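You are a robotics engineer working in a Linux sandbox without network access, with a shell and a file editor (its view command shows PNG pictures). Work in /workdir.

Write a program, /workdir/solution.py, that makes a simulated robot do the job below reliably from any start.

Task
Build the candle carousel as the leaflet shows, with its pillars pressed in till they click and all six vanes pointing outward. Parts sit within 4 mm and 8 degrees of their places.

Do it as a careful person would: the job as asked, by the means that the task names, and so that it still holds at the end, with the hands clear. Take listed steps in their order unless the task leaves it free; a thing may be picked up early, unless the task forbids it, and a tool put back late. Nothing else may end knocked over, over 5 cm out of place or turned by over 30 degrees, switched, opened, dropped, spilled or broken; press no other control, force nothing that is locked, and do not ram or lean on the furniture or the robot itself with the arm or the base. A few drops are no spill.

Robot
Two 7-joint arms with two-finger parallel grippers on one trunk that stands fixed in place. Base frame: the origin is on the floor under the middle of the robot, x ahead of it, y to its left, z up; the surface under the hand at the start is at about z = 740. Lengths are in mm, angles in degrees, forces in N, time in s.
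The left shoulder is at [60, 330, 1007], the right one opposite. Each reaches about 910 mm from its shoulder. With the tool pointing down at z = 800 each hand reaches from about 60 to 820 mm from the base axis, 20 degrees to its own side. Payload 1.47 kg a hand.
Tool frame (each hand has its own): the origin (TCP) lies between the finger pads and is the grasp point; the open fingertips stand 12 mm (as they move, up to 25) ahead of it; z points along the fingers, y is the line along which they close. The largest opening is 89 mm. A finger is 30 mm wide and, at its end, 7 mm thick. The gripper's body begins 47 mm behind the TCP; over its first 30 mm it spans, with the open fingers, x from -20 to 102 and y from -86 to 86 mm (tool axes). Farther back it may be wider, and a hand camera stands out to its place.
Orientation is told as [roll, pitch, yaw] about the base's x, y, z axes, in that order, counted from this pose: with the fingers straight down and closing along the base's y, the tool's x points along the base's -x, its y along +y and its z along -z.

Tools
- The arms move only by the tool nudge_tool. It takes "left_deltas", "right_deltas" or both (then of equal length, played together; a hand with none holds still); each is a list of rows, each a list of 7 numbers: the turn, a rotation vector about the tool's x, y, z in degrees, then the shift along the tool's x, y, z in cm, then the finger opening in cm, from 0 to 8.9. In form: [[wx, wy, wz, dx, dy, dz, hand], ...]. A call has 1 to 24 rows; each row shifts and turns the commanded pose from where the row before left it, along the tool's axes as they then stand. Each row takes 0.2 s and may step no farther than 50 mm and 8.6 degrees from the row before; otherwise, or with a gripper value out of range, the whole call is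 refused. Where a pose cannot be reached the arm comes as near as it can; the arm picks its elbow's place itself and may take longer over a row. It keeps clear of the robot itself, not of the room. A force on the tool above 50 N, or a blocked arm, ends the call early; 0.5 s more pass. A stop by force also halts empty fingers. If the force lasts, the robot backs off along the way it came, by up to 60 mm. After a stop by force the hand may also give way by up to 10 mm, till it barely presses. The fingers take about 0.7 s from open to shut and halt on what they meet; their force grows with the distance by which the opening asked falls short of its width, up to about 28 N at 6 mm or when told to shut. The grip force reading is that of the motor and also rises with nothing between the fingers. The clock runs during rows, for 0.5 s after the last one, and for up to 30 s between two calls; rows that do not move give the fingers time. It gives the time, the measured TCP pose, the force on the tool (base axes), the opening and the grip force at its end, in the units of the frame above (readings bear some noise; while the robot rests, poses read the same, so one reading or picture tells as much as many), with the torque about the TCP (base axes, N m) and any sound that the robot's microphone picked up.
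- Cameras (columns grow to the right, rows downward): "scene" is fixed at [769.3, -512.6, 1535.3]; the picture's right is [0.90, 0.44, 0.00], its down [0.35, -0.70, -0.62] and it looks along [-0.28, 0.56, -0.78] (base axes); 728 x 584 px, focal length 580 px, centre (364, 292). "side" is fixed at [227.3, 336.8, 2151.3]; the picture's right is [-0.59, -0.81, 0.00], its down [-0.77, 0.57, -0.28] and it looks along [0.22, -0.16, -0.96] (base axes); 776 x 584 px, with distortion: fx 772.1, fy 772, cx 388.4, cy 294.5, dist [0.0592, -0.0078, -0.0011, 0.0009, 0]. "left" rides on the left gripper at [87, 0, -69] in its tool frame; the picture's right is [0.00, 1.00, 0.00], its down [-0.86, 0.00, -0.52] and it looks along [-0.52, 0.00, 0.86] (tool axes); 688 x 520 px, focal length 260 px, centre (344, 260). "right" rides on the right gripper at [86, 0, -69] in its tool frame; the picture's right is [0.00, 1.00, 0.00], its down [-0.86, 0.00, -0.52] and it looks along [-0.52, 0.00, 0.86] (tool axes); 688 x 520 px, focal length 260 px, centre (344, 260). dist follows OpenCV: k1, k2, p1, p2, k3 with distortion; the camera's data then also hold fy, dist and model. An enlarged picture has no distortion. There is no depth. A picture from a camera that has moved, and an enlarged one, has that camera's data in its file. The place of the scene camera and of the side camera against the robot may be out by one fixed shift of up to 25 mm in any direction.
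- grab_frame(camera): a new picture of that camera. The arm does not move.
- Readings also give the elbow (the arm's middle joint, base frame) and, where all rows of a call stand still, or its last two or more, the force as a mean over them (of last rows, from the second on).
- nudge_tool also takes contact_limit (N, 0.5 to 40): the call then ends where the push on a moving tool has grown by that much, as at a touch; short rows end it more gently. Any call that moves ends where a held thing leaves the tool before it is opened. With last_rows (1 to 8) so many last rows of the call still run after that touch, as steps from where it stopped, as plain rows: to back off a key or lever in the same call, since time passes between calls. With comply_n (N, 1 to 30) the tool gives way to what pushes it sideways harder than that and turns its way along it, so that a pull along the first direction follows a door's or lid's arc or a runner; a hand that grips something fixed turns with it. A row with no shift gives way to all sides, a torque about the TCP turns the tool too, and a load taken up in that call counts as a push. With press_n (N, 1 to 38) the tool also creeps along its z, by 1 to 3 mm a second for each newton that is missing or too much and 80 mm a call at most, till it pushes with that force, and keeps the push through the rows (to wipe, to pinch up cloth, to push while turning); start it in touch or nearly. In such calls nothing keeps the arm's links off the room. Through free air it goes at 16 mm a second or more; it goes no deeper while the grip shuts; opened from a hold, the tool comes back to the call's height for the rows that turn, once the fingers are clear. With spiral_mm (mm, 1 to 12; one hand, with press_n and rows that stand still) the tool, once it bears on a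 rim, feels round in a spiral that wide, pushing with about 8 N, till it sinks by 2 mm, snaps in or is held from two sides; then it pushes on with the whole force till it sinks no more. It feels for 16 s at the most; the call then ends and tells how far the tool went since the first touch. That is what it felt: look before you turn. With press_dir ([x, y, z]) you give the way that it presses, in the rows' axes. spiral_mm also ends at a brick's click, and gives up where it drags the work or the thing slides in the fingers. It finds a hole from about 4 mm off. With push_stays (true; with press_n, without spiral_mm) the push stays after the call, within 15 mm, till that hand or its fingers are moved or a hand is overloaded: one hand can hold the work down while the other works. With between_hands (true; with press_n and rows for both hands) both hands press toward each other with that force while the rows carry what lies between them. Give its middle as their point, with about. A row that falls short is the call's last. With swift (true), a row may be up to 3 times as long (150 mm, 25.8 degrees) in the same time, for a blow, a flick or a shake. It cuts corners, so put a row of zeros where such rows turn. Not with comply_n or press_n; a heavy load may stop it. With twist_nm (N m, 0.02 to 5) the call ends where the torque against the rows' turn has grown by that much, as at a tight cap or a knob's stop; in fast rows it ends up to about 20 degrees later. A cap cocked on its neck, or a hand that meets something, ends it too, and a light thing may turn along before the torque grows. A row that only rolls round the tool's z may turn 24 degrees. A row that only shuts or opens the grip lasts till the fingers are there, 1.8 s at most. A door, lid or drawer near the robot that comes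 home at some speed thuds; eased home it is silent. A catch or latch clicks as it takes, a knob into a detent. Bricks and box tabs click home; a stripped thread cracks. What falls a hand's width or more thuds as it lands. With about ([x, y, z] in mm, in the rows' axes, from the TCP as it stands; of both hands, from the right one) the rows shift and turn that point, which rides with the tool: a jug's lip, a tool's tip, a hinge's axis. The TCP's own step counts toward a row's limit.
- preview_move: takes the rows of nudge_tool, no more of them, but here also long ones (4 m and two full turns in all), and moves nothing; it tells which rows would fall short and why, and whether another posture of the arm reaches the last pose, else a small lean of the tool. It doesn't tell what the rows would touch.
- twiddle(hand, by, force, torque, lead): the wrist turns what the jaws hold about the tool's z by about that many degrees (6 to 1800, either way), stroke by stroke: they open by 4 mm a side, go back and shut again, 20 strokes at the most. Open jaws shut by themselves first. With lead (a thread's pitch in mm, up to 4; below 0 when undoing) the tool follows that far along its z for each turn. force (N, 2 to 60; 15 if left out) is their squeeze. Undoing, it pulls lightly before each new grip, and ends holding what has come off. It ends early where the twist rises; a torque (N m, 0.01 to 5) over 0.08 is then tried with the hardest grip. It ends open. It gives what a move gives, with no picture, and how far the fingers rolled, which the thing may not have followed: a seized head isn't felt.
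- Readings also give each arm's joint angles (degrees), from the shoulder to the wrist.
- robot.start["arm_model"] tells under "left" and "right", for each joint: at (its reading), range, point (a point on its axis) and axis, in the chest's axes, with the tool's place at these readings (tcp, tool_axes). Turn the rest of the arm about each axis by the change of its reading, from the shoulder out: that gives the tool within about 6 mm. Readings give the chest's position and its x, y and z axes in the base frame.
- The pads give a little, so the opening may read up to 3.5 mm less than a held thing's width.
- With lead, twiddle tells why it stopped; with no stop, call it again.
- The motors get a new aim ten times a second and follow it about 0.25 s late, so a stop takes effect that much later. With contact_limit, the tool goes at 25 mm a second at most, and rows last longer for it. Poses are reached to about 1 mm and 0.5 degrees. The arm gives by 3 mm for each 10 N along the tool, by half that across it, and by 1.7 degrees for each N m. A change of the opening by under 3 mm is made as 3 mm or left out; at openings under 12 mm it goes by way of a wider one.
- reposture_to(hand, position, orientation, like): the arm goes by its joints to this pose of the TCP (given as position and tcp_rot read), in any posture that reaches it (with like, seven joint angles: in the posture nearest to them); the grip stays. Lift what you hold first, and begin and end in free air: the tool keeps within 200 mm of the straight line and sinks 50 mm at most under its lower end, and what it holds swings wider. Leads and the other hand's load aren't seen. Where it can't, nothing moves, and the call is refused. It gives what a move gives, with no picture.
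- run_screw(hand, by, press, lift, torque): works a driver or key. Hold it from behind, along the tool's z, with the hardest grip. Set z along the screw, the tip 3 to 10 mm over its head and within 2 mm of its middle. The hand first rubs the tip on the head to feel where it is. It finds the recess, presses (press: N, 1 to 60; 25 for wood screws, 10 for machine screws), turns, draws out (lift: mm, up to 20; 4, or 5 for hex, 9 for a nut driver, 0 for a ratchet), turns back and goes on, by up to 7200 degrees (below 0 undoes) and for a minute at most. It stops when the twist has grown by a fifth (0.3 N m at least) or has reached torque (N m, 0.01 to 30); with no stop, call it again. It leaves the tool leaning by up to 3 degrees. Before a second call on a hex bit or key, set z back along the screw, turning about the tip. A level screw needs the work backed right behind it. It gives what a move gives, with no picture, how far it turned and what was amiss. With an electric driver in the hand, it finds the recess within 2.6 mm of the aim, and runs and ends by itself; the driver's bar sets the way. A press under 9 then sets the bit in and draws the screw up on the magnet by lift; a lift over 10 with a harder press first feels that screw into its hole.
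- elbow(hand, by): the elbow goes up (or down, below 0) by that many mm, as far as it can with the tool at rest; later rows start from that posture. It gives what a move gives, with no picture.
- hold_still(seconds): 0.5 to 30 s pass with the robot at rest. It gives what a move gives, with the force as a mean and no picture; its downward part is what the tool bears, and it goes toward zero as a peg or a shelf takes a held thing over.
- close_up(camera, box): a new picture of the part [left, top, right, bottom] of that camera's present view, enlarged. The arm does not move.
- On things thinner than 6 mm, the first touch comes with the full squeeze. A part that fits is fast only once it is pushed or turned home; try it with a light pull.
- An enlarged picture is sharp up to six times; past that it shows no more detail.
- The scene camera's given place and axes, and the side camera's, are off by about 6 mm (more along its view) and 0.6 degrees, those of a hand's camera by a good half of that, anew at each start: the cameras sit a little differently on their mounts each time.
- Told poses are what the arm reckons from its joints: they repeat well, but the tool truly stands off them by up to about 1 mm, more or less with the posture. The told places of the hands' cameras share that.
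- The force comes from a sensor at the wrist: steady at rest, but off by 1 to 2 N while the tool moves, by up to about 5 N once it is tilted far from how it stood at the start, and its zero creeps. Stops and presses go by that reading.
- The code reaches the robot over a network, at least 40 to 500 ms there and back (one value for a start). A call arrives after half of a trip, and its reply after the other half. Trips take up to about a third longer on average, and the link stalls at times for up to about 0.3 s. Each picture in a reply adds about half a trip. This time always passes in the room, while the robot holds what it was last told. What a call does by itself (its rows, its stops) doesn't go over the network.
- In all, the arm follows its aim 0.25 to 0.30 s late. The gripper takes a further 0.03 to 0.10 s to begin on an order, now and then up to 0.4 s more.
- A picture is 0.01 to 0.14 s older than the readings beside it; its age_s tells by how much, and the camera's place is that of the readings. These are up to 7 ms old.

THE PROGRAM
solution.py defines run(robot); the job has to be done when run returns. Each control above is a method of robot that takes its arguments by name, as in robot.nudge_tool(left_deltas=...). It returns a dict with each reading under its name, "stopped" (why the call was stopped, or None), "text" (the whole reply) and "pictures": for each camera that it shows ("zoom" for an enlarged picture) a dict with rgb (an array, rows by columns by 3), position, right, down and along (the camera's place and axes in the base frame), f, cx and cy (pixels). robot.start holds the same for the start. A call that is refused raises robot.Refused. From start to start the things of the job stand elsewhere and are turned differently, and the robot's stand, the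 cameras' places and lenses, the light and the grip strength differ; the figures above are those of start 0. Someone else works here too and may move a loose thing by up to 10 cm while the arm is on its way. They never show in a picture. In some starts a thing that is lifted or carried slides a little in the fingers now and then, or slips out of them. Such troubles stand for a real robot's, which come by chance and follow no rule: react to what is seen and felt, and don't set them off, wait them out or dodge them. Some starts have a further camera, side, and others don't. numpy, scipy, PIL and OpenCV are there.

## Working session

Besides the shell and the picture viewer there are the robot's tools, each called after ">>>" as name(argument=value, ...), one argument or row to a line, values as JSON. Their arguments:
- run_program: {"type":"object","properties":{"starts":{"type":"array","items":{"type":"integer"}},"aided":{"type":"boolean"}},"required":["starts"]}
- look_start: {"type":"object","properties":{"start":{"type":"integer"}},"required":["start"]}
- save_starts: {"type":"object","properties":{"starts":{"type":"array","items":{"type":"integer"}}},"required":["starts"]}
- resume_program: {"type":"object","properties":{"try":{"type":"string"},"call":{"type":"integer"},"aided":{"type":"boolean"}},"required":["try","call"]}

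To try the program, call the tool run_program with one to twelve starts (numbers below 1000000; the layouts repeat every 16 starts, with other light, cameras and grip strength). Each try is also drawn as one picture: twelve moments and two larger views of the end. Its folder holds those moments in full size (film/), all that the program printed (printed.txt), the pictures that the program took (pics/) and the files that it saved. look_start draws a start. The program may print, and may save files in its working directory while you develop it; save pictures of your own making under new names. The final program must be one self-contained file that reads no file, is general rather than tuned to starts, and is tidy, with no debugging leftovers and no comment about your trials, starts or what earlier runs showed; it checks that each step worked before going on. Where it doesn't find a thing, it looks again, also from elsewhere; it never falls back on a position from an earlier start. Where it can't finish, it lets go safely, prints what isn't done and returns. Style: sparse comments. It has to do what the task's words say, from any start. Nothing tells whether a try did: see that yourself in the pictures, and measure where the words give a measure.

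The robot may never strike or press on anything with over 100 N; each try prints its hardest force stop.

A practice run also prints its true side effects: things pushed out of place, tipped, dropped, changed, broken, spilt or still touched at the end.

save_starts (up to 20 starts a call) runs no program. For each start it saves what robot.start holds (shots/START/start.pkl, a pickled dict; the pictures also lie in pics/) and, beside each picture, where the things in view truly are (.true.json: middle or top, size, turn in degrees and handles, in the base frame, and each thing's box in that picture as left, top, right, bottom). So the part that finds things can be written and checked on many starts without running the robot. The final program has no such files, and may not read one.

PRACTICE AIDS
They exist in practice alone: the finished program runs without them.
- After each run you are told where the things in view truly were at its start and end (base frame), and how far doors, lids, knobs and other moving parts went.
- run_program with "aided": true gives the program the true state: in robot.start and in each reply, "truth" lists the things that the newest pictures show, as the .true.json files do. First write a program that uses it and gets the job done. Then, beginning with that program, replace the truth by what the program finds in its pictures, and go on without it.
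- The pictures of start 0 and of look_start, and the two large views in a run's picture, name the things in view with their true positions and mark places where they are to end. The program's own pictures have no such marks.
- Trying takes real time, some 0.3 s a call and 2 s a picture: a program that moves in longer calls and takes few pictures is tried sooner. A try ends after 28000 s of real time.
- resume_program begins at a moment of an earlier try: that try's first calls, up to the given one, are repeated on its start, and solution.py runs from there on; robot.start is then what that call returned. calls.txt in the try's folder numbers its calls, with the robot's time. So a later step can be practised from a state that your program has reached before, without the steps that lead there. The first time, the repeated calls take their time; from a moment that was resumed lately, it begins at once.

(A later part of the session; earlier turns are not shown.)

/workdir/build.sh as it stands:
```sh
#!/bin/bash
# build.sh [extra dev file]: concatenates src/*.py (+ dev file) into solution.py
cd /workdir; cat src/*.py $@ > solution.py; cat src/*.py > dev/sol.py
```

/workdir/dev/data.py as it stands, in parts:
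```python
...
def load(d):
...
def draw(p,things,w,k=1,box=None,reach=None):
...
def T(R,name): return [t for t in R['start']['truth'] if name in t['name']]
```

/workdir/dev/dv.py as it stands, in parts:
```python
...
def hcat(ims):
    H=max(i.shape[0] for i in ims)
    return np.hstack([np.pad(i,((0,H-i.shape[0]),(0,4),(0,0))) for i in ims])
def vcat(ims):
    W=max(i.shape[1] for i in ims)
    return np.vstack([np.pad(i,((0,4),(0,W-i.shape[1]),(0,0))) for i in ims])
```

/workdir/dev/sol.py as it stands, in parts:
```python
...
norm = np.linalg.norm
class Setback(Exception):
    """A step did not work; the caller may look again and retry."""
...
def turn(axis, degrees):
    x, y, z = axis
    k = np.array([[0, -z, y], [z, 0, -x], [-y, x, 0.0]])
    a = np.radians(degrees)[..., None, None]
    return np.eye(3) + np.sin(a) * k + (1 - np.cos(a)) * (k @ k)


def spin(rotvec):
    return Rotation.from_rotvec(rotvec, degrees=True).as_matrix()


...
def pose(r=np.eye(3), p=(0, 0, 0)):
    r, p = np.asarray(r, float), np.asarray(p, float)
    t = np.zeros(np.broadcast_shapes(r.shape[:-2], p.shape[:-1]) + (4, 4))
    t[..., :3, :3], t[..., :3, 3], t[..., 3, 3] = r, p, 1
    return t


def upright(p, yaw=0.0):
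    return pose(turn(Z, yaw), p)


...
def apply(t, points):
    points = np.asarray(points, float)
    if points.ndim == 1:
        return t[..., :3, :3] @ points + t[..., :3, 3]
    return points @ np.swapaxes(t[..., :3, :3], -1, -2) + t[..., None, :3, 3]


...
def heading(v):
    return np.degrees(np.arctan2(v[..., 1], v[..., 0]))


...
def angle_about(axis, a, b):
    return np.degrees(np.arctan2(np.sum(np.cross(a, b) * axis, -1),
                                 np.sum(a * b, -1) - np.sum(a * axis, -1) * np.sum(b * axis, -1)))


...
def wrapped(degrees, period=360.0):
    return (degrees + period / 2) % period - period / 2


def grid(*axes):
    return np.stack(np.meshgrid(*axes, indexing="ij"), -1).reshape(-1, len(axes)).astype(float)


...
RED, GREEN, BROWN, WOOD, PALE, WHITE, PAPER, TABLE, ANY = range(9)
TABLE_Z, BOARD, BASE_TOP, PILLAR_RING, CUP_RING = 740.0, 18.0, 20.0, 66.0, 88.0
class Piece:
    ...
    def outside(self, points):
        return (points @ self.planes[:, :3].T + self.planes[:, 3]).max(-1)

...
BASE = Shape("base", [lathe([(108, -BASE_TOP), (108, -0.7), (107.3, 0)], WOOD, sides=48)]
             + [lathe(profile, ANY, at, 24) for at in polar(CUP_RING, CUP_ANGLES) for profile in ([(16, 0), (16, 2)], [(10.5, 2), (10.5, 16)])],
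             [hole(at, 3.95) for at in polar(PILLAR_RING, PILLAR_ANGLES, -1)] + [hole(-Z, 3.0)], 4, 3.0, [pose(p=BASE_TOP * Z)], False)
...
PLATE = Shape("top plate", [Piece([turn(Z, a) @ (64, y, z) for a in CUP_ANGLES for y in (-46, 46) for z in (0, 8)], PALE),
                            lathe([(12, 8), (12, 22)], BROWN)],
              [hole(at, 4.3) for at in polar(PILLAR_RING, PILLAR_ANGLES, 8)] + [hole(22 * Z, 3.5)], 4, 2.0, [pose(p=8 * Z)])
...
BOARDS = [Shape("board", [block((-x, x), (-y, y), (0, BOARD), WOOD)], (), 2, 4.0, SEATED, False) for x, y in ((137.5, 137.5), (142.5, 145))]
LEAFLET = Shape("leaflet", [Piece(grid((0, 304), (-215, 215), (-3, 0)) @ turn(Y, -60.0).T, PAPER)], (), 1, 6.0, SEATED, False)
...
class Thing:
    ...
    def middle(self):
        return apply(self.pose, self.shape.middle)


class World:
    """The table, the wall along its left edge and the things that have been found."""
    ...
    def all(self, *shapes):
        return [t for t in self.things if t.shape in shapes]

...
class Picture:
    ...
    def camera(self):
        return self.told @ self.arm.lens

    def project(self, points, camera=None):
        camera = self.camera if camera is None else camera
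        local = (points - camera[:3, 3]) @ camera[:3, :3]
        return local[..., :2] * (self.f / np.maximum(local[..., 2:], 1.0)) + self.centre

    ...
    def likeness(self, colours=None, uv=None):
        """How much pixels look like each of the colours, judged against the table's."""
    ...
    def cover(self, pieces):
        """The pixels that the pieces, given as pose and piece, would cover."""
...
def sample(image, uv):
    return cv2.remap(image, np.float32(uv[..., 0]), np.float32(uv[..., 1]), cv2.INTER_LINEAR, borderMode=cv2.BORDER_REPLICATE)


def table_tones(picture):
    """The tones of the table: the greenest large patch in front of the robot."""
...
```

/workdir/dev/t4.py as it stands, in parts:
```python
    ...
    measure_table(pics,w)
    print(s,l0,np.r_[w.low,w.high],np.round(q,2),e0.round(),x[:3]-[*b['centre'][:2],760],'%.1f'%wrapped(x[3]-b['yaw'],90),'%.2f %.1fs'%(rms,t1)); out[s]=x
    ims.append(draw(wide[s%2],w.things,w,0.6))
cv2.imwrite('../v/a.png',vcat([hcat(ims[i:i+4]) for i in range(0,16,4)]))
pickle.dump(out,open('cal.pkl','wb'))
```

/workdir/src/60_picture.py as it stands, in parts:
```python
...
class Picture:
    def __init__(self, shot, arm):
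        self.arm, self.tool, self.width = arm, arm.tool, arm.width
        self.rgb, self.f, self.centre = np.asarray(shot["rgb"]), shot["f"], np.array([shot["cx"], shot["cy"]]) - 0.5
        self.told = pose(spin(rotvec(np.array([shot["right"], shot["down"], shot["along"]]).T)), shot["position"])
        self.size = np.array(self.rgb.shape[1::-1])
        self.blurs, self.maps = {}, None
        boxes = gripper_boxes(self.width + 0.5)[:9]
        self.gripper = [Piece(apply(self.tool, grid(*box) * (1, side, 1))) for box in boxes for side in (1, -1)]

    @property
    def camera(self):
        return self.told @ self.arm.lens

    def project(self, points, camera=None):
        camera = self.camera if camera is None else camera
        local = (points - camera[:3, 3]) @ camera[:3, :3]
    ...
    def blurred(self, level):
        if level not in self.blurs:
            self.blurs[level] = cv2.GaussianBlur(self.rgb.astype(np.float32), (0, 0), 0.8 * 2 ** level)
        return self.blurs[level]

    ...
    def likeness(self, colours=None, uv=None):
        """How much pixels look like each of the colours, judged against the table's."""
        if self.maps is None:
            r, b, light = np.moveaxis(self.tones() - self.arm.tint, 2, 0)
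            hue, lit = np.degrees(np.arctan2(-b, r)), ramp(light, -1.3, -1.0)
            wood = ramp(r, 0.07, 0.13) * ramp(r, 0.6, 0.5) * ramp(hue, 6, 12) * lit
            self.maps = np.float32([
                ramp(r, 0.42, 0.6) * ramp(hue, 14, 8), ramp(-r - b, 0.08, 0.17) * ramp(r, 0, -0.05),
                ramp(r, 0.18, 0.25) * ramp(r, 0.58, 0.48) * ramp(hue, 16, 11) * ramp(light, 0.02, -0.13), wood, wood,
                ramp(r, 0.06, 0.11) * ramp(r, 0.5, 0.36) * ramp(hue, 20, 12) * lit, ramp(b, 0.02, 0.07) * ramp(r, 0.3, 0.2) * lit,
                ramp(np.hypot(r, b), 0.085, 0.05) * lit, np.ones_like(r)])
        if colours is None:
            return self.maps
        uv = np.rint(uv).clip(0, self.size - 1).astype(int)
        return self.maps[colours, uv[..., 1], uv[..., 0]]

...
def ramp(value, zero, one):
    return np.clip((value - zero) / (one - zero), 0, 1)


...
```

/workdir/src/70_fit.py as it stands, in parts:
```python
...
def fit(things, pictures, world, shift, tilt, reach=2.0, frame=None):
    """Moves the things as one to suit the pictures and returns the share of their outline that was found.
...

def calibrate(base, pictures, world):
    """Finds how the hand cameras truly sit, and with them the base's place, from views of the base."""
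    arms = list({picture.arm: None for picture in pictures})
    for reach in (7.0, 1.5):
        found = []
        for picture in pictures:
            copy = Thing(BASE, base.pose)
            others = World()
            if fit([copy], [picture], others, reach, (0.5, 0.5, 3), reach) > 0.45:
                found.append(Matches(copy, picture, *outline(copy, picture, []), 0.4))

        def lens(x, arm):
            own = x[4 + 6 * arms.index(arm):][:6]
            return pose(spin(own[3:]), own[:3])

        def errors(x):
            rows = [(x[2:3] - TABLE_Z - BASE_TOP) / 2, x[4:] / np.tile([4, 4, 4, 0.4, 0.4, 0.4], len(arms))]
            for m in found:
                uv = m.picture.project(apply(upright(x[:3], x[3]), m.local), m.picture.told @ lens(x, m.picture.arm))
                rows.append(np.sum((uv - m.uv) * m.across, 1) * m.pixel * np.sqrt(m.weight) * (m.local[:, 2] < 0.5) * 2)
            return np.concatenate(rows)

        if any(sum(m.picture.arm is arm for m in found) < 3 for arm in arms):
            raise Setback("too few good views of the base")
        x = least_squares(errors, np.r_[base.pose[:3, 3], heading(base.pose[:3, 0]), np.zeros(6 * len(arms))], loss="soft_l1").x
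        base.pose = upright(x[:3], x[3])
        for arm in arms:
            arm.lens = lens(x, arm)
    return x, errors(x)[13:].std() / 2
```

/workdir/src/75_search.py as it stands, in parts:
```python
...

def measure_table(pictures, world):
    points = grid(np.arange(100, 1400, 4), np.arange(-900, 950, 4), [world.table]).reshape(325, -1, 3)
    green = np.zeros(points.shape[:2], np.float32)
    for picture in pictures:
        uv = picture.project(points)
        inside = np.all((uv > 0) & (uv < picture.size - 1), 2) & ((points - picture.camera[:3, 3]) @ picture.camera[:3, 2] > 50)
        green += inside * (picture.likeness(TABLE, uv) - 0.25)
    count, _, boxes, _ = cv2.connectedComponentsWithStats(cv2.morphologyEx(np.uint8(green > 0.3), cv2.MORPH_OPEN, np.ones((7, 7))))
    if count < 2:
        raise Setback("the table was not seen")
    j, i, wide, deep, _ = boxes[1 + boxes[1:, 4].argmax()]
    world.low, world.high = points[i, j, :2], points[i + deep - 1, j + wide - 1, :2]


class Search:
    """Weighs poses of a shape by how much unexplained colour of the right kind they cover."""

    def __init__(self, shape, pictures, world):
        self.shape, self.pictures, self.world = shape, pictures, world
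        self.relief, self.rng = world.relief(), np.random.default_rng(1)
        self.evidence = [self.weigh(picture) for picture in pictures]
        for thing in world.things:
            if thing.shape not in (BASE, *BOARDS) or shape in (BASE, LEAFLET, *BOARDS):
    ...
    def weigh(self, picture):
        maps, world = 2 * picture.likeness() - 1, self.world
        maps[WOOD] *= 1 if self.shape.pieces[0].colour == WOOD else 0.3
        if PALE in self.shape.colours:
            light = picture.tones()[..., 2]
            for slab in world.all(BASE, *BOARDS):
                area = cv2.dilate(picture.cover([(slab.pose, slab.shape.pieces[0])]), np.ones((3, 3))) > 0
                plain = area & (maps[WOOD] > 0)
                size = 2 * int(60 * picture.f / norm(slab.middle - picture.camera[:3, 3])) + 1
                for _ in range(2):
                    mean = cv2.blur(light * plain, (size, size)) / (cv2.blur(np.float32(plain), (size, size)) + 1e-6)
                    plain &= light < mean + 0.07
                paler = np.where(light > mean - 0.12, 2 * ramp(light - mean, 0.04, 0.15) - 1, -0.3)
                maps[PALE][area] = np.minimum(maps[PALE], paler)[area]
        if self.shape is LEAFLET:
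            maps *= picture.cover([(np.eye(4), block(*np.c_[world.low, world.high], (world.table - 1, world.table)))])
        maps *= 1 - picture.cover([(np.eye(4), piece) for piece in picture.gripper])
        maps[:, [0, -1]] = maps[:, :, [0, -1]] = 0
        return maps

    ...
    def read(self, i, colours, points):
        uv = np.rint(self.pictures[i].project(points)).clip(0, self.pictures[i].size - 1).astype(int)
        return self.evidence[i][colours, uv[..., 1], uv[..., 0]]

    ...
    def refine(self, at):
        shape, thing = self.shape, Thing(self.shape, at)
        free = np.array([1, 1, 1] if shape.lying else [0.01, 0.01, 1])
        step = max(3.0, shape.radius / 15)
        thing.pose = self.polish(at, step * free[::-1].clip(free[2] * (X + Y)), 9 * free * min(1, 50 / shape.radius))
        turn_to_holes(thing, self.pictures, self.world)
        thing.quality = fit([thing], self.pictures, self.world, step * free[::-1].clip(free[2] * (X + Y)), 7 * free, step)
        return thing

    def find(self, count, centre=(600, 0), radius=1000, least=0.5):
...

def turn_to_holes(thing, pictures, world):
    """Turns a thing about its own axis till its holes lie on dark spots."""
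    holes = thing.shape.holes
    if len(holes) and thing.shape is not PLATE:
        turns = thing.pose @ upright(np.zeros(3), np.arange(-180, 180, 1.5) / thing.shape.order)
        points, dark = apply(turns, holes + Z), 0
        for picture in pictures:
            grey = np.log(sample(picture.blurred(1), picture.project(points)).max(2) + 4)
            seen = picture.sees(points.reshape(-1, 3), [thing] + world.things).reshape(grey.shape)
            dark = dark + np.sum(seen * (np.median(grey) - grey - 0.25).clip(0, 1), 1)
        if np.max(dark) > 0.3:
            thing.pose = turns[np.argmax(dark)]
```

View /workdir/v/a.png

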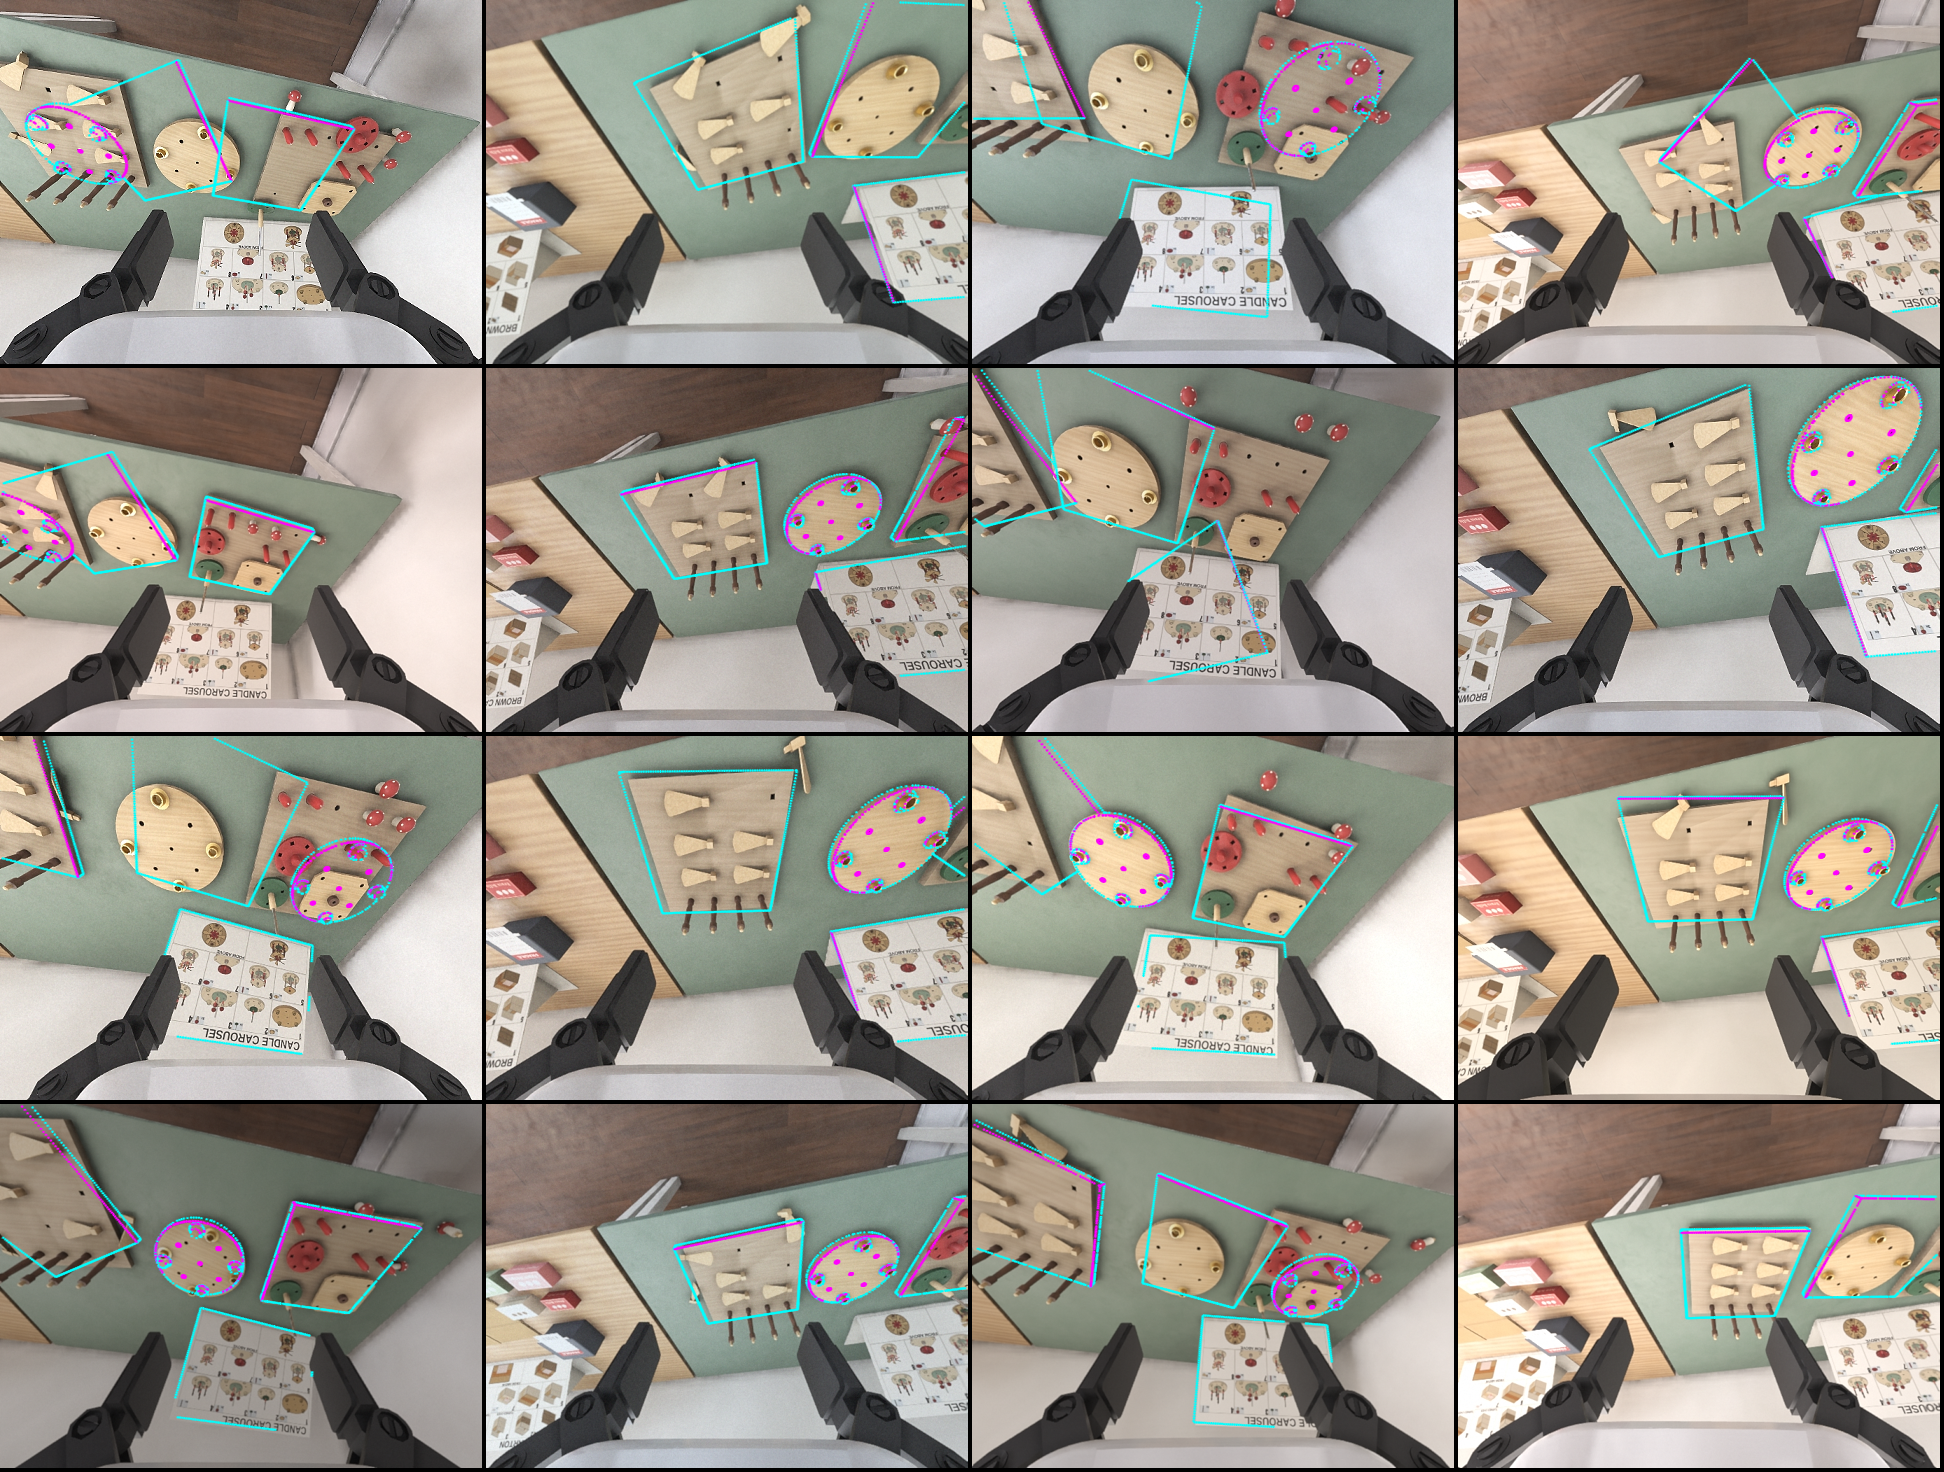

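```bash
cd /workdir && python - <<'EOF'
import re
s=open('src/75_search.py').read()
a=s.index('def measure_table'); b=s.index('class Search')
new='''class Plan:
    """The pictures' colours as seen from above, laid on a level plane."""
    STEP = 4

    def __init__(self, pictures, height):
        self.points = grid(np.arange(100, 1400, self.STEP), np.arange(-900, 950, self.STEP), [height]).reshape(1300 // self.STEP, -1, 3)
        total, weight = 0, 1e-9
        for picture in pictures:
            uv, depth = picture.project(self.points), (self.points - picture.camera[:3, 3]) @ picture.camera[:3, 2]
            clear = 1 - picture.cover([(np.eye(4), piece) for piece in picture.gripper]).astype(np.float32)
            share = np.all((uv > 0) & (uv < picture.size - 1), 2) * (depth > 50) * sample(clear, uv) * picture.f / norm(self.points - picture.camera[:3, 3], axis=2)
            total, weight = total + share * picture.likeness(np.array([TABLE, WOOD])[:, None, None], uv), weight + share
        self.table, self.wood = np.float32(total / weight)

    def bounds(self):
        _, labels, boxes, _ = cv2.connectedComponentsWithStats(cv2.morphologyEx(np.uint8(self.table > 0.4), cv2.MORPH_OPEN, np.ones((7, 7))))
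        green = self.points[(labels > 0) & (boxes[labels, 4] > 1200)][:, :2]
        if not len(green):
            raise Setback("the table was not seen")
        return np.percentile(green, 0.2, axis=0), np.percentile(green, 99.8, axis=0)

    def slab(self, shape, world):
        """The place where the shape's outline best parts wood from the table round it."""
        cells = grid(*[np.arange(-56, 57) * self.STEP] * 2, [shape.middle[2] - 8])
        free = np.all((self.points[..., :2] > world.low + 80) & (self.points[..., :2] < world.high - 80), 2)
        for thing in world.things:
            free &= norm((self.points - thing.middle)[..., :2], axis=2) > 215
        best = -np.inf, None
        for yaw in [0] if shape is BASE else np.arange(-45.0, 45, 3):
            out = shape.pieces[0].outside(cells @ turn(Z, yaw)).reshape(113, 113)
            inside, rim, ring = (np.float32(mask / mask.sum()) for mask in (out < 0, (out < 0) & (out > -7), (out > 3) & (out < 20)))
            score = cv2.filter2D(self.wood, -1, inside * (shape is BASE) + 0.3 * rim - 0.5 * ring) + cv2.filter2D(self.table, -1, ring - 0.5 * rim - 2 * inside)
            at = np.unravel_index(np.where(free, score, -9).argmax(), score.shape)
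            best = max(best, (score[at], upright((*self.points[at][:2], world.table + BASE_TOP * (shape is BASE)), yaw)), key=lambda entry: entry[0])
        thing = Thing(shape, best[1])
        thing.quality = best[0]
        return thing


'''
s=s[:a]+new+s[b:]
open('src/75_search.py','w').write(s)
EOF
./build.sh; cd dev; cat > t5.py <<'EOF'
from data import *
ims=[]
for s in range(16):
    R,w,arms,pics=load(s); b=T(R,'base')[0]; t=time.time()
    wide=[p for p in pics if p.tag=='wide']
    for p in wide: p.arm.tint=table_tones(p)
    w.low,w.high=Plan(wide,740).bounds(); l0=np.r_[w.low,w.high]
    plan=Plan(wide,757)
    q=[]
    for sh in (BASE,BOARDS[1],BOARDS[1]):
        f=plan.slab(sh,w); w.things.append(f); q.append(f.quality)
    bs=w.all(BASE); turn_to_holes(bs[0],wide,w)
    f=Search(LEAFLET,wide,w).find(1,least=0.0)
    print(s,l0,np.round(q,2),(bs[0].pose[:2,3]-b['centre'][:2]).round() if bs else None,'%.1f'%wrapped(heading(bs[0].pose[:3,0])-b['yaw'],90) if bs else '','%.1fs'%(time.time()-t))
    ims.append(draw(wide[s%2],w.things,w,0.7))
cv2.imwrite('../v/a.png',vcat([hcat(ims[i:i+4]) for i in range(0,16,4)]))
EOF
python t5.py
```

```text
0 [ 368. -484. 1156.  704.] [2.05 0.96 0.86] [-1. -1.] -0.4 1.1s
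1 [ 268. -476. 1060.  712.] [2.11 1.08 0.89] [-8. -1.] 0.0 1.0s
2 [ 232. -532. 1012.  660.] [2.13 1.02 0.85] [-1. -2.] 0.8 1.1s
3 [ 408. -532. 1212.  660.] [1.97 0.87 0.82] [-7.  2.] 1.1 1.2s
4 [ 412. -632. 1216.  564.] [1.83 0.91 0.9 ] [-3.  3.] 4.0 1.0s
5 [ 368. -576. 1156.  616.] [1.99 0.98 0.96] [-4.  5.] 2.4 1.2s
6 [ 268. -636. 1064.  564.] [2.06 0.95 0.83] [-3.  8.] 2.0 1.3s
7 [ 272. -480. 1060.  708.] [2.18 0.95 0.87] [0. 3.] -0.2 1.1s
8 [ 232. -584. 1016.  612.] [1.82 1.02 0.87] [3. 5.] 0.6 1.1s
9 [ 264. -484. 1060.  712.] [2.04 1.05 0.95] [-4. -3.] -0.4 1.1s
10 [ 268. -588. 1064.  612.] [1.99 1.05 0.96] [-4.  1.] 0.4 1.3s
11 [ 316. -488. 1120.  704.] [1.98 1.04 0.93] [-4. -1.] -1.4 1.0s
12 [ 324. -488. 1132.  728.] [1.88 0.88 0.84] [4. 0.] 13.0 1.1s
13 [ 412. -484. 1212.  712.] [1.9  0.91 0.87] [-2.  1.] 0.2 0.8s
14 [ 316. -452. 1124.  756.] [1.88 0.99 0.87] [-2.  0.] -4.1 1.0s
15 [ 412. -432. 1216.  752.] [1.91 1.02 0.88] [-2.  0.] 0.1 0.8s
```

View /workdir/v/a.png

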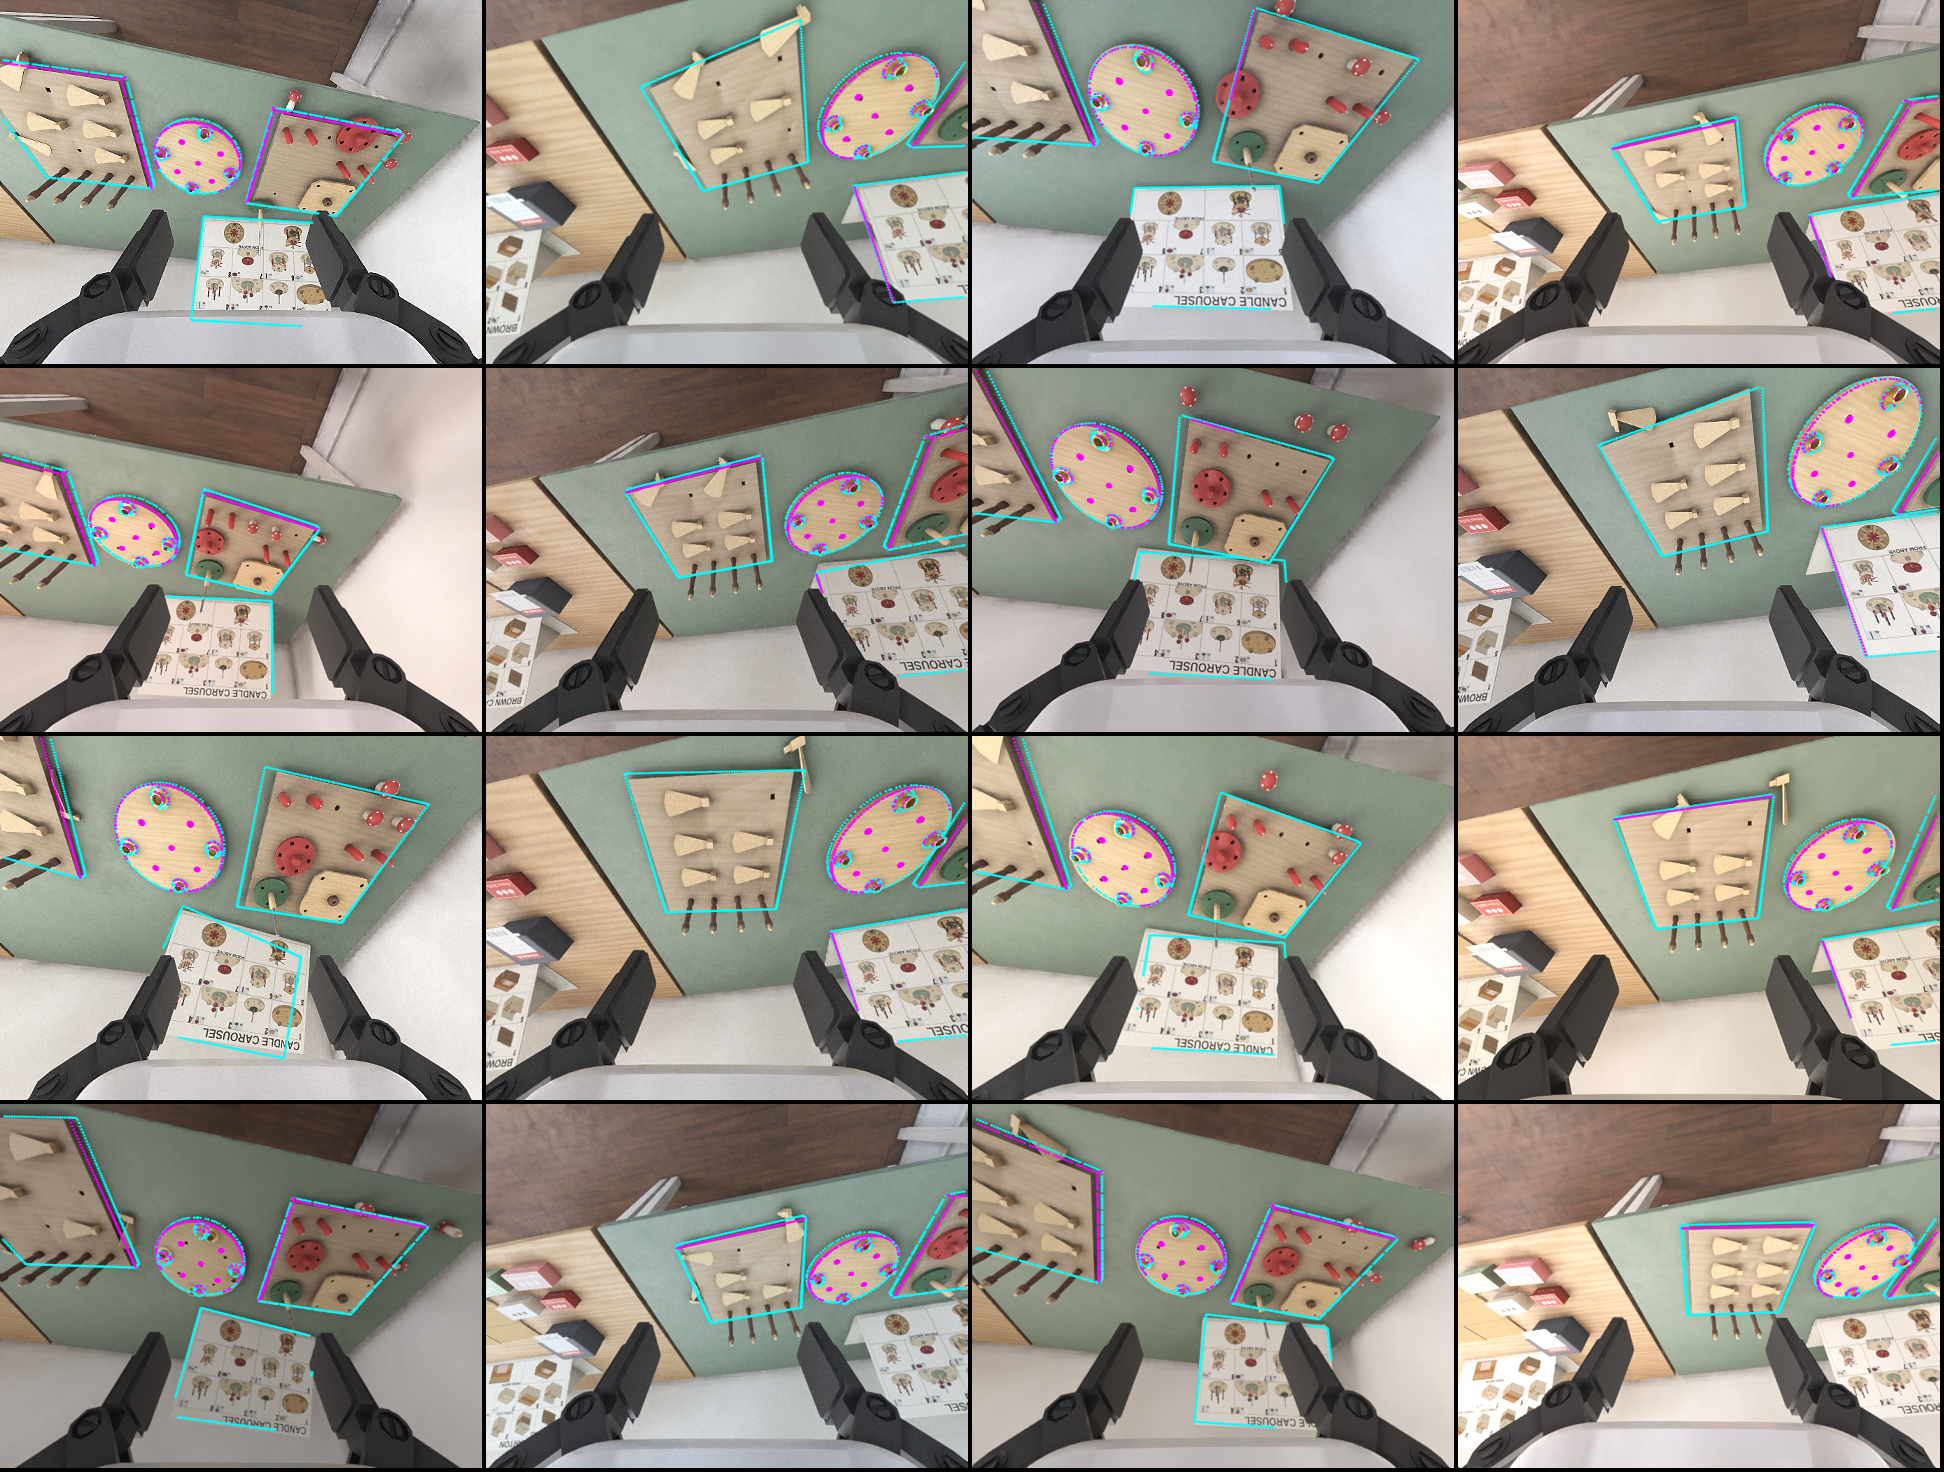

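```bash
cd /workdir && python - <<'EOF'
s=open('src/75_search.py').read()
a=s.index('def turn_to_holes')
s=s[:a].rstrip()+'\n'
open('src/75_search.py','w').write(s)
s=open('src/70_fit.py').read()
a=s.index('def calibrate')
new='''def align_holes(thing, pictures, world, shift=0.0):
    """Turns a thing about its own axis, and shifts it in its plane, till its holes lie on black spots."""
    shape, steps = thing.shape, np.arange(-shift, shift + 0.1, 1.5)
    if not len(shape.holes):
        return
    moves = grid(steps, steps, [0], np.arange(-180, 180, 1.5) / shape.order)
    poses, dark = thing.pose @ upright(moves[:, :3], moves[:, 3]), 0
    for picture in pictures:
        grey, blur = np.log(picture.blurred(0).max(2) + 4), 1.2 * picture.f / norm(thing.middle - picture.camera[:3, 3])
        before = [(t.pose, piece) for t in world.things if t.middle[2] > thing.middle[2] + 10 for piece in t.shape.pieces]
        face = np.median(sample(grey, picture.project(apply(poses[::7], shape.holes))))
        spots = ramp(face - grey, 0.35, 0.9) * (1 - picture.cover(before) | picture.fingers)
        dark = dark + sample(cv2.GaussianBlur(np.float32(spots), (0, 0), blur), picture.project(apply(poses, shape.holes)).reshape(len(steps) ** 2, -1, 2)).reshape(len(poses), -1).sum(1)
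    if dark.max() > 0.4:
        thing.pose = poses[dark.argmax()]


'''
new=new.replace("(1 - picture.cover(before) | picture.fingers)","(1 - (picture.cover(before) | picture.fingers))")
s=s[:a]+new+s[a:]
s=s.replace('''    for reach in (7.0, 1.5):
        found = []
        for picture in pictures:
            copy = Thing(BASE, base.pose)
            others = World()
            if fit([copy], [picture], others, reach, (0.5, 0.5, 3), reach) > 0.45:
''','''    for reach in (3.0, 1.0):
        found = []
        for picture in pictures:
            copy, others = Thing(BASE, base.pose), World()
            align_holes(copy, [picture], others, 18 * (reach > 1))
            if fit([copy], [picture], others, (reach, reach, 6), (0.7, 0.7, 2), reach) > 0.45:
                copy.yaw = heading(copy.pose[:3, 0])
''').replace('''                copy.yaw = heading(copy.pose[:3, 0])
''','''                if found:
                    copy.pose = copy.pose @ upright(np.zeros(3), -90 * np.round(angle_about(Z, first, copy.pose[:3, 0]) / 90))
                else:
                    first = copy.pose[:3, 0]
''').replace("heading(base.pose[:3, 0]), np.zeros","heading(first), np.zeros")
open('src/70_fit.py','w').write(s)
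s=open('src/60_picture.py').read()
s=s.replace('''for side in (1, -1)]

    @property
    def camera''','''for side in (1, -1)]

    @property
    def fingers(self):
        return self.cover([(np.eye(4), piece) for piece in self.gripper])

    @property
    def camera''')
s=s.replace("ramp(b, 0.02, 0.07) * ramp(r, 0.3, 0.2) * lit,","ramp(r + b, 0.05, 0.1) * (1 - wood) * ramp(light, -0.15, 0.05),")
open('src/60_picture.py','w').write(s)
s=open('src/75_search.py').read()
s=s.replace("1 - picture.cover([(np.eye(4), piece) for piece in picture.gripper]).astype(np.float32)","np.float32(1 - picture.fingers)")
s=s.replace("maps *= 1 - picture.cover([(np.eye(4), piece) for piece in picture.gripper])","maps *= 1 - picture.fingers")
s=s.replace("        turn_to_holes(thing, self.pictures, self.world)\n","        if shape is not PLATE:\n            align_holes(thing, self.pictures, self.world, 3.0)\n")
open('src/75_search.py','w').write(s)
EOF
./build.sh; cd dev; cat > t5.py <<'EOF'
from data import *
ims=[];out={}
for s in range(16):
    R,w,arms,pics=load(s); b=T(R,'base')[0]; t=time.time()
    wide=[p for p in pics if p.tag=='wide']
    for p in wide: p.arm.tint=table_tones(p)
    w.low,w.high=Plan(wide,740).bounds(); l0=np.r_[w.low,w.high]
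    plan=Plan(wide,757)
    q=[]
    for sh in (BASE,BOARDS[1],BOARDS[1]):
        f=plan.slab(sh,w); w.things.append(f); q.append(f.quality)
    base=w.things[0]
    x,rms=calibrate(base,[p for p in pics if p.tag=='cal'],w); out[s]=x
    w.low,w.high=Plan(pics,740).bounds()
    bl=sorted(w.things[1:],key=lambda t:-t.middle[1]); bl[0].shape=BOARDS[0]
    sv=[p for p in pics if p.tag!='cal']
    q=[fit([k],sv,w,(10,10,.1),(.01,.01,4),10) for k in bl]
    f=Search(LEAFLET,sv,w).find(1,least=0.0)
    print(s,np.r_[w.low,w.high],np.round(q,2),x[:3]-[*b['centre'][:2],760],'%.1f'%wrapped(x[3]-b['yaw'],90),'%.2f %.1fs'%(rms,time.time()-t),f and np.r_[f[0].quality,f[0].pose[:2,3]-x[:2],heading(f[0].pose[:3,0])])
    ims.append(draw(sv[2+3*(s%2)],w.things,w,0.7))
cv2.imwrite('../v/a.png',vcat([hcat(ims[i:i+4]) for i in range(0,16,4)]))
pickle.dump(out,open('cal.pkl','wb'))
EOF
python t5.py
```

```text
0 [ 372. -484. 1164.  712.] [0.41 0.46] [-0.58 -0.56  0.44] -0.6 0.17 4.0s [  0.71 216.48 236.22   7.18]
1 [ 272. -480. 1072.  712.] [0.47 0.27] [0.09 0.59 0.48] 0.3 0.28 3.3s []
2 [ 224. -536. 1020.  660.] [0.42 0.35] [-0.5  -0.55 -0.13] 0.6 0.31 4.2s [  0.61 200.46 164.38  12.05]
3 [ 420. -528. 1212.  660.] [0.45 0.39] [-0.74 -0.34 -0.22] 0.4 0.21 4.2s [  0.45 260.07 288.14   2.77]
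4 [ 420. -636. 1212.  564.] [0.42 0.4 ] [-0.96 -0.55  0.52] 0.2 0.21 3.3s []
5 [ 372. -584. 1168.  612.] [0.44 0.34] [-0.13 -1.31 -1.23] -1.2 0.35 4.1s [  0.23 225.85 211.08 -20.64]
6 [ 272. -632. 1064.  560.] [0.49 0.23] [ 0.26 -0.26  0.16] 0.3 0.24 4.1s [  0.23 196.14 262.76 -10.14]
7 [ 272. -484. 1068.  712.] [0.47 0.39] [ 0.22 -0.22  0.51] -0.4 0.25 4.3s [  0.46 188.9  216.84  -1.46]
8 [ 224. -584. 1016.  612.] [0.46 0.4 ] [ 0.44 -0.37  0.09] 0.1 0.19 4.1s [  0.73 214.87 216.13  -9.72]
9 [ 272. -484. 1064.  716.] [0.5  0.26] [-0.43 -0.65  0.52] -0.2 0.21 4.1s [  0.51 248.58 156.55   3.72]
10 [ 272. -580. 1064.  616.] [0.39 0.42] [-0.91 -0.15  0.  ] -0.1 0.27 3.7s [  0.26 204.04 223.41   7.35]
11 [ 320. -480. 1112.  712.] [0.53 0.36] [-1.33  1.29  0.42] 0.0 0.19 3.3s []
12 [ 320. -484. 1124.  712.] [0.46 0.39] [ 0.07 -0.82  0.83] 0.5 0.21 3.3s []
13 [ 416. -480. 1208.  708.] [0.53 0.46] [-1.05 -0.65 -0.24] 0.4 0.26 3.9s [  0.18 235.35 285.55 -14.88]
14 [ 320. -444. 1124.  764.] [0.37 0.41] [ 0.68 -0.4   1.13] -0.5 0.28 3.3s []
15 [ 420. -432. 1216.  760.] [0.51 0.36] [-0.11 -0.58  0.19] 0.3 0.17 3.3s []
```

View /workdir/v/a.png

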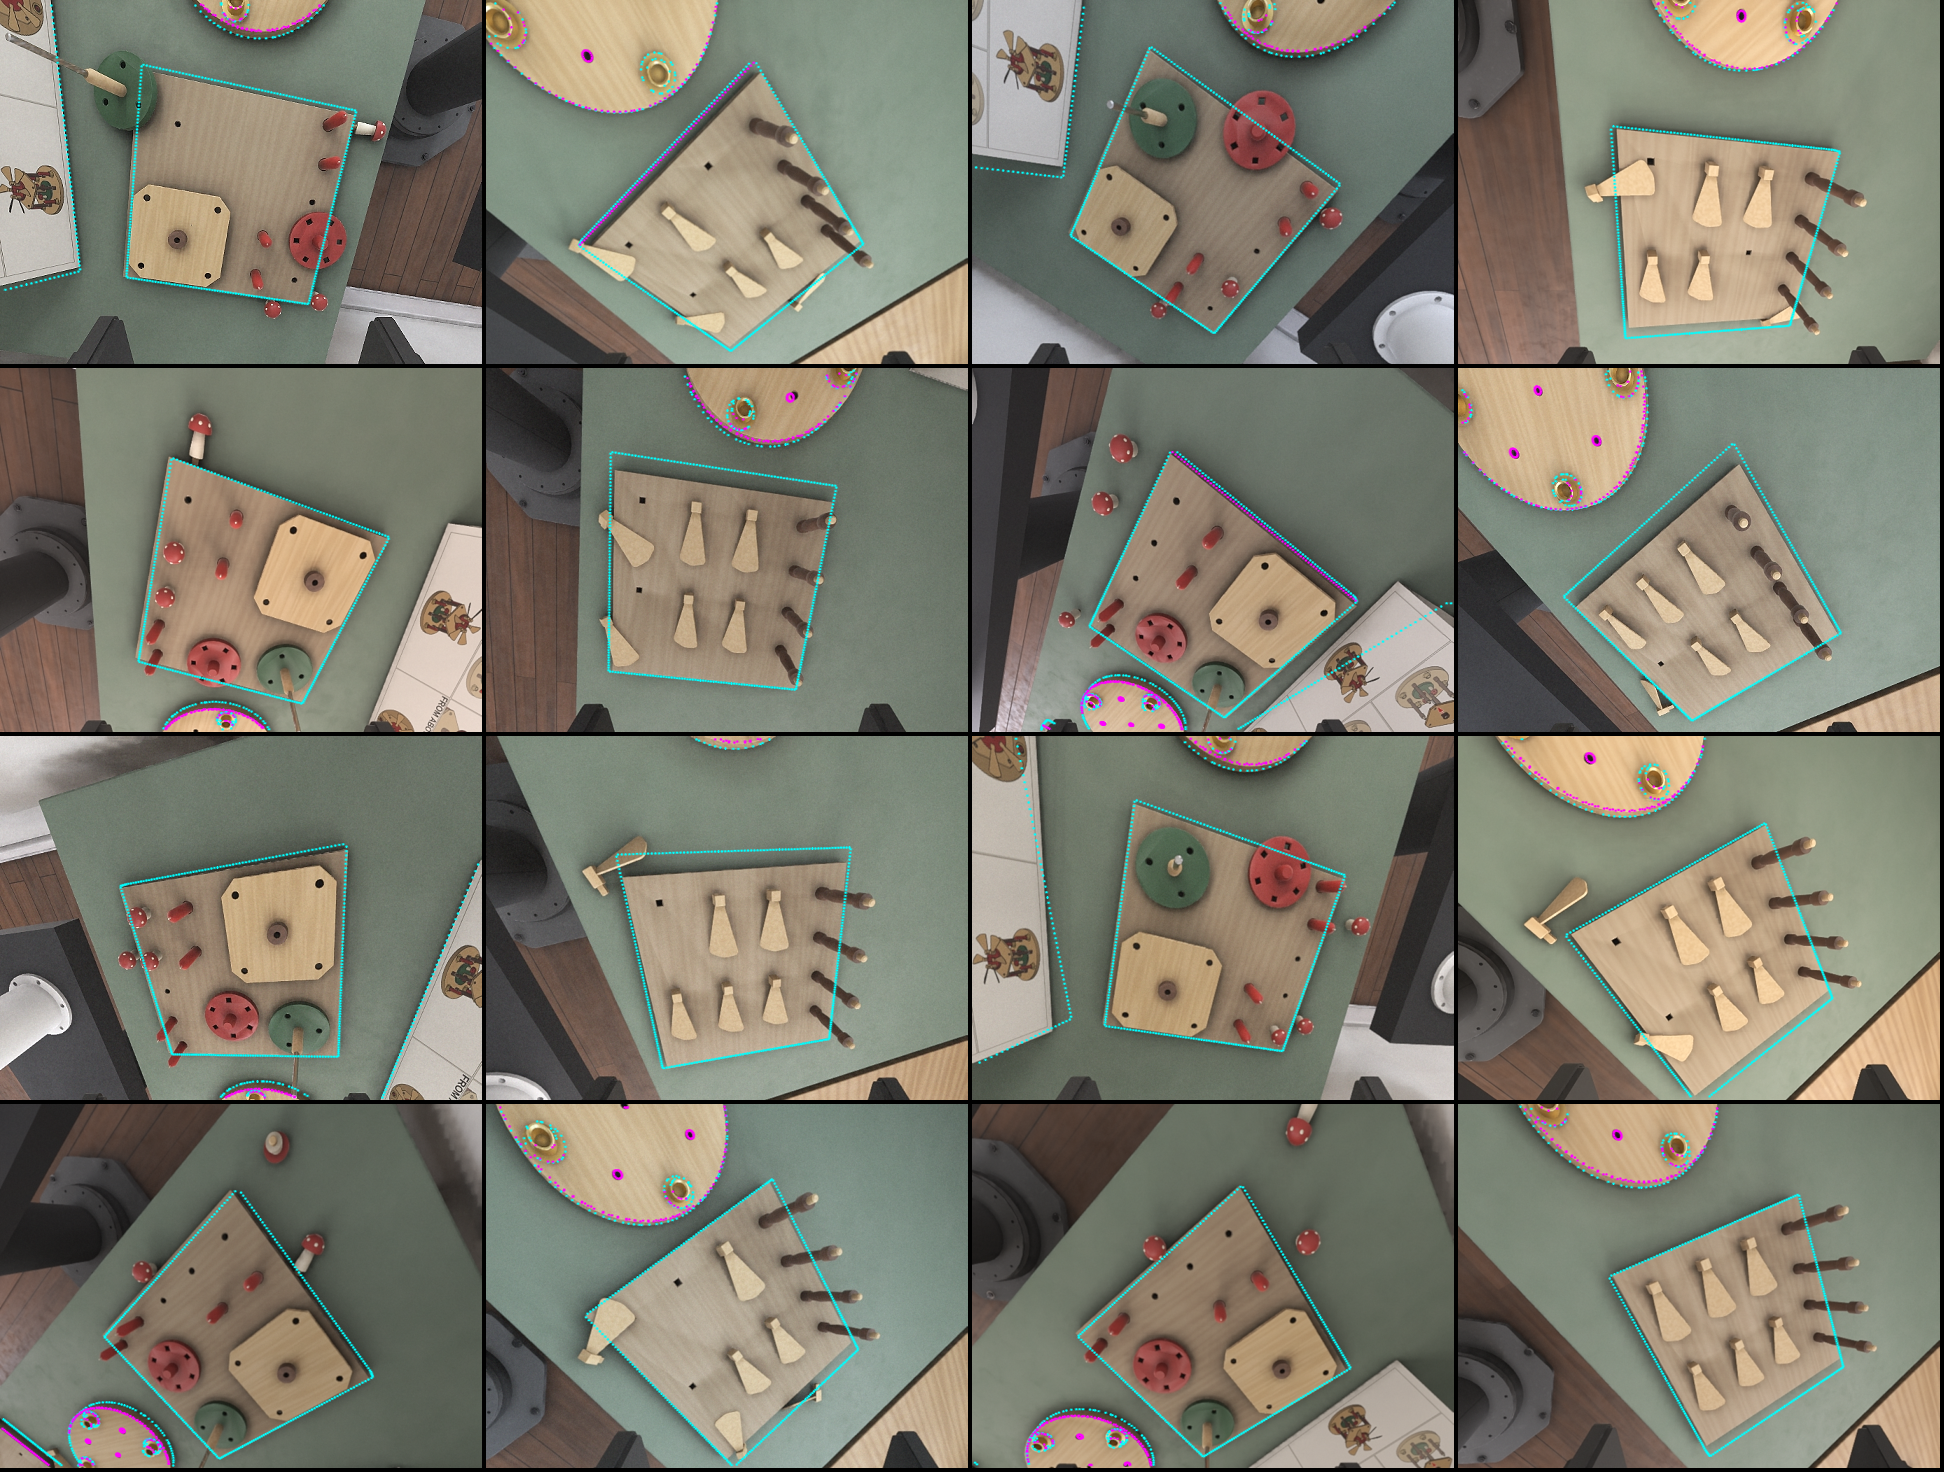

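```bash
cd /workdir/dev && cat >> data.py <<'EOF'
def setup(s):
    R,w,arms,pics=load(s); x=pickle.load(open('/workdir/dev/cal.pkl','rb'))[s]
    for p in pics:
        if p.tag=='wide': p.arm.tint=table_tones(p)
    for a,o in zip(arms.values(),(x[4:10],x[10:16])): a.lens=pose(spin(o[3:]),o[:3])
    w.things.append(Thing(BASE,upright(x[:3],x[3]))); w.low,w.high=Plan(pics,740).bounds()
    return R,w,arms,pics
def rect(p,frame,xr,yr,res=0.5):
    g=grid(np.arange(xr[0],xr[1],res),np.arange(yr[0],yr[1],res),[0]); n=len(np.arange(xr[0],xr[1],res))
    return sample(p.rgb[...,::-1].copy(),p.project(apply(frame,g)).reshape(n,-1,2))
EOF
cat > t6.py <<'EOF'
from data import *
ims=[]
for s,ks in ((5,(2,4,10,13)),(8,(2,4,6,11))):
    R,w,arms,pics=setup(s)
    ims.append(hcat([draw(pics[k],w.things,w,480,apply(w.things[0].pose,BASE.sparse)) for k in ks]))
cv2.imwrite('../v/a.png',vcat(ims))
EOF
python t6.py
```

```text
(no output)
```

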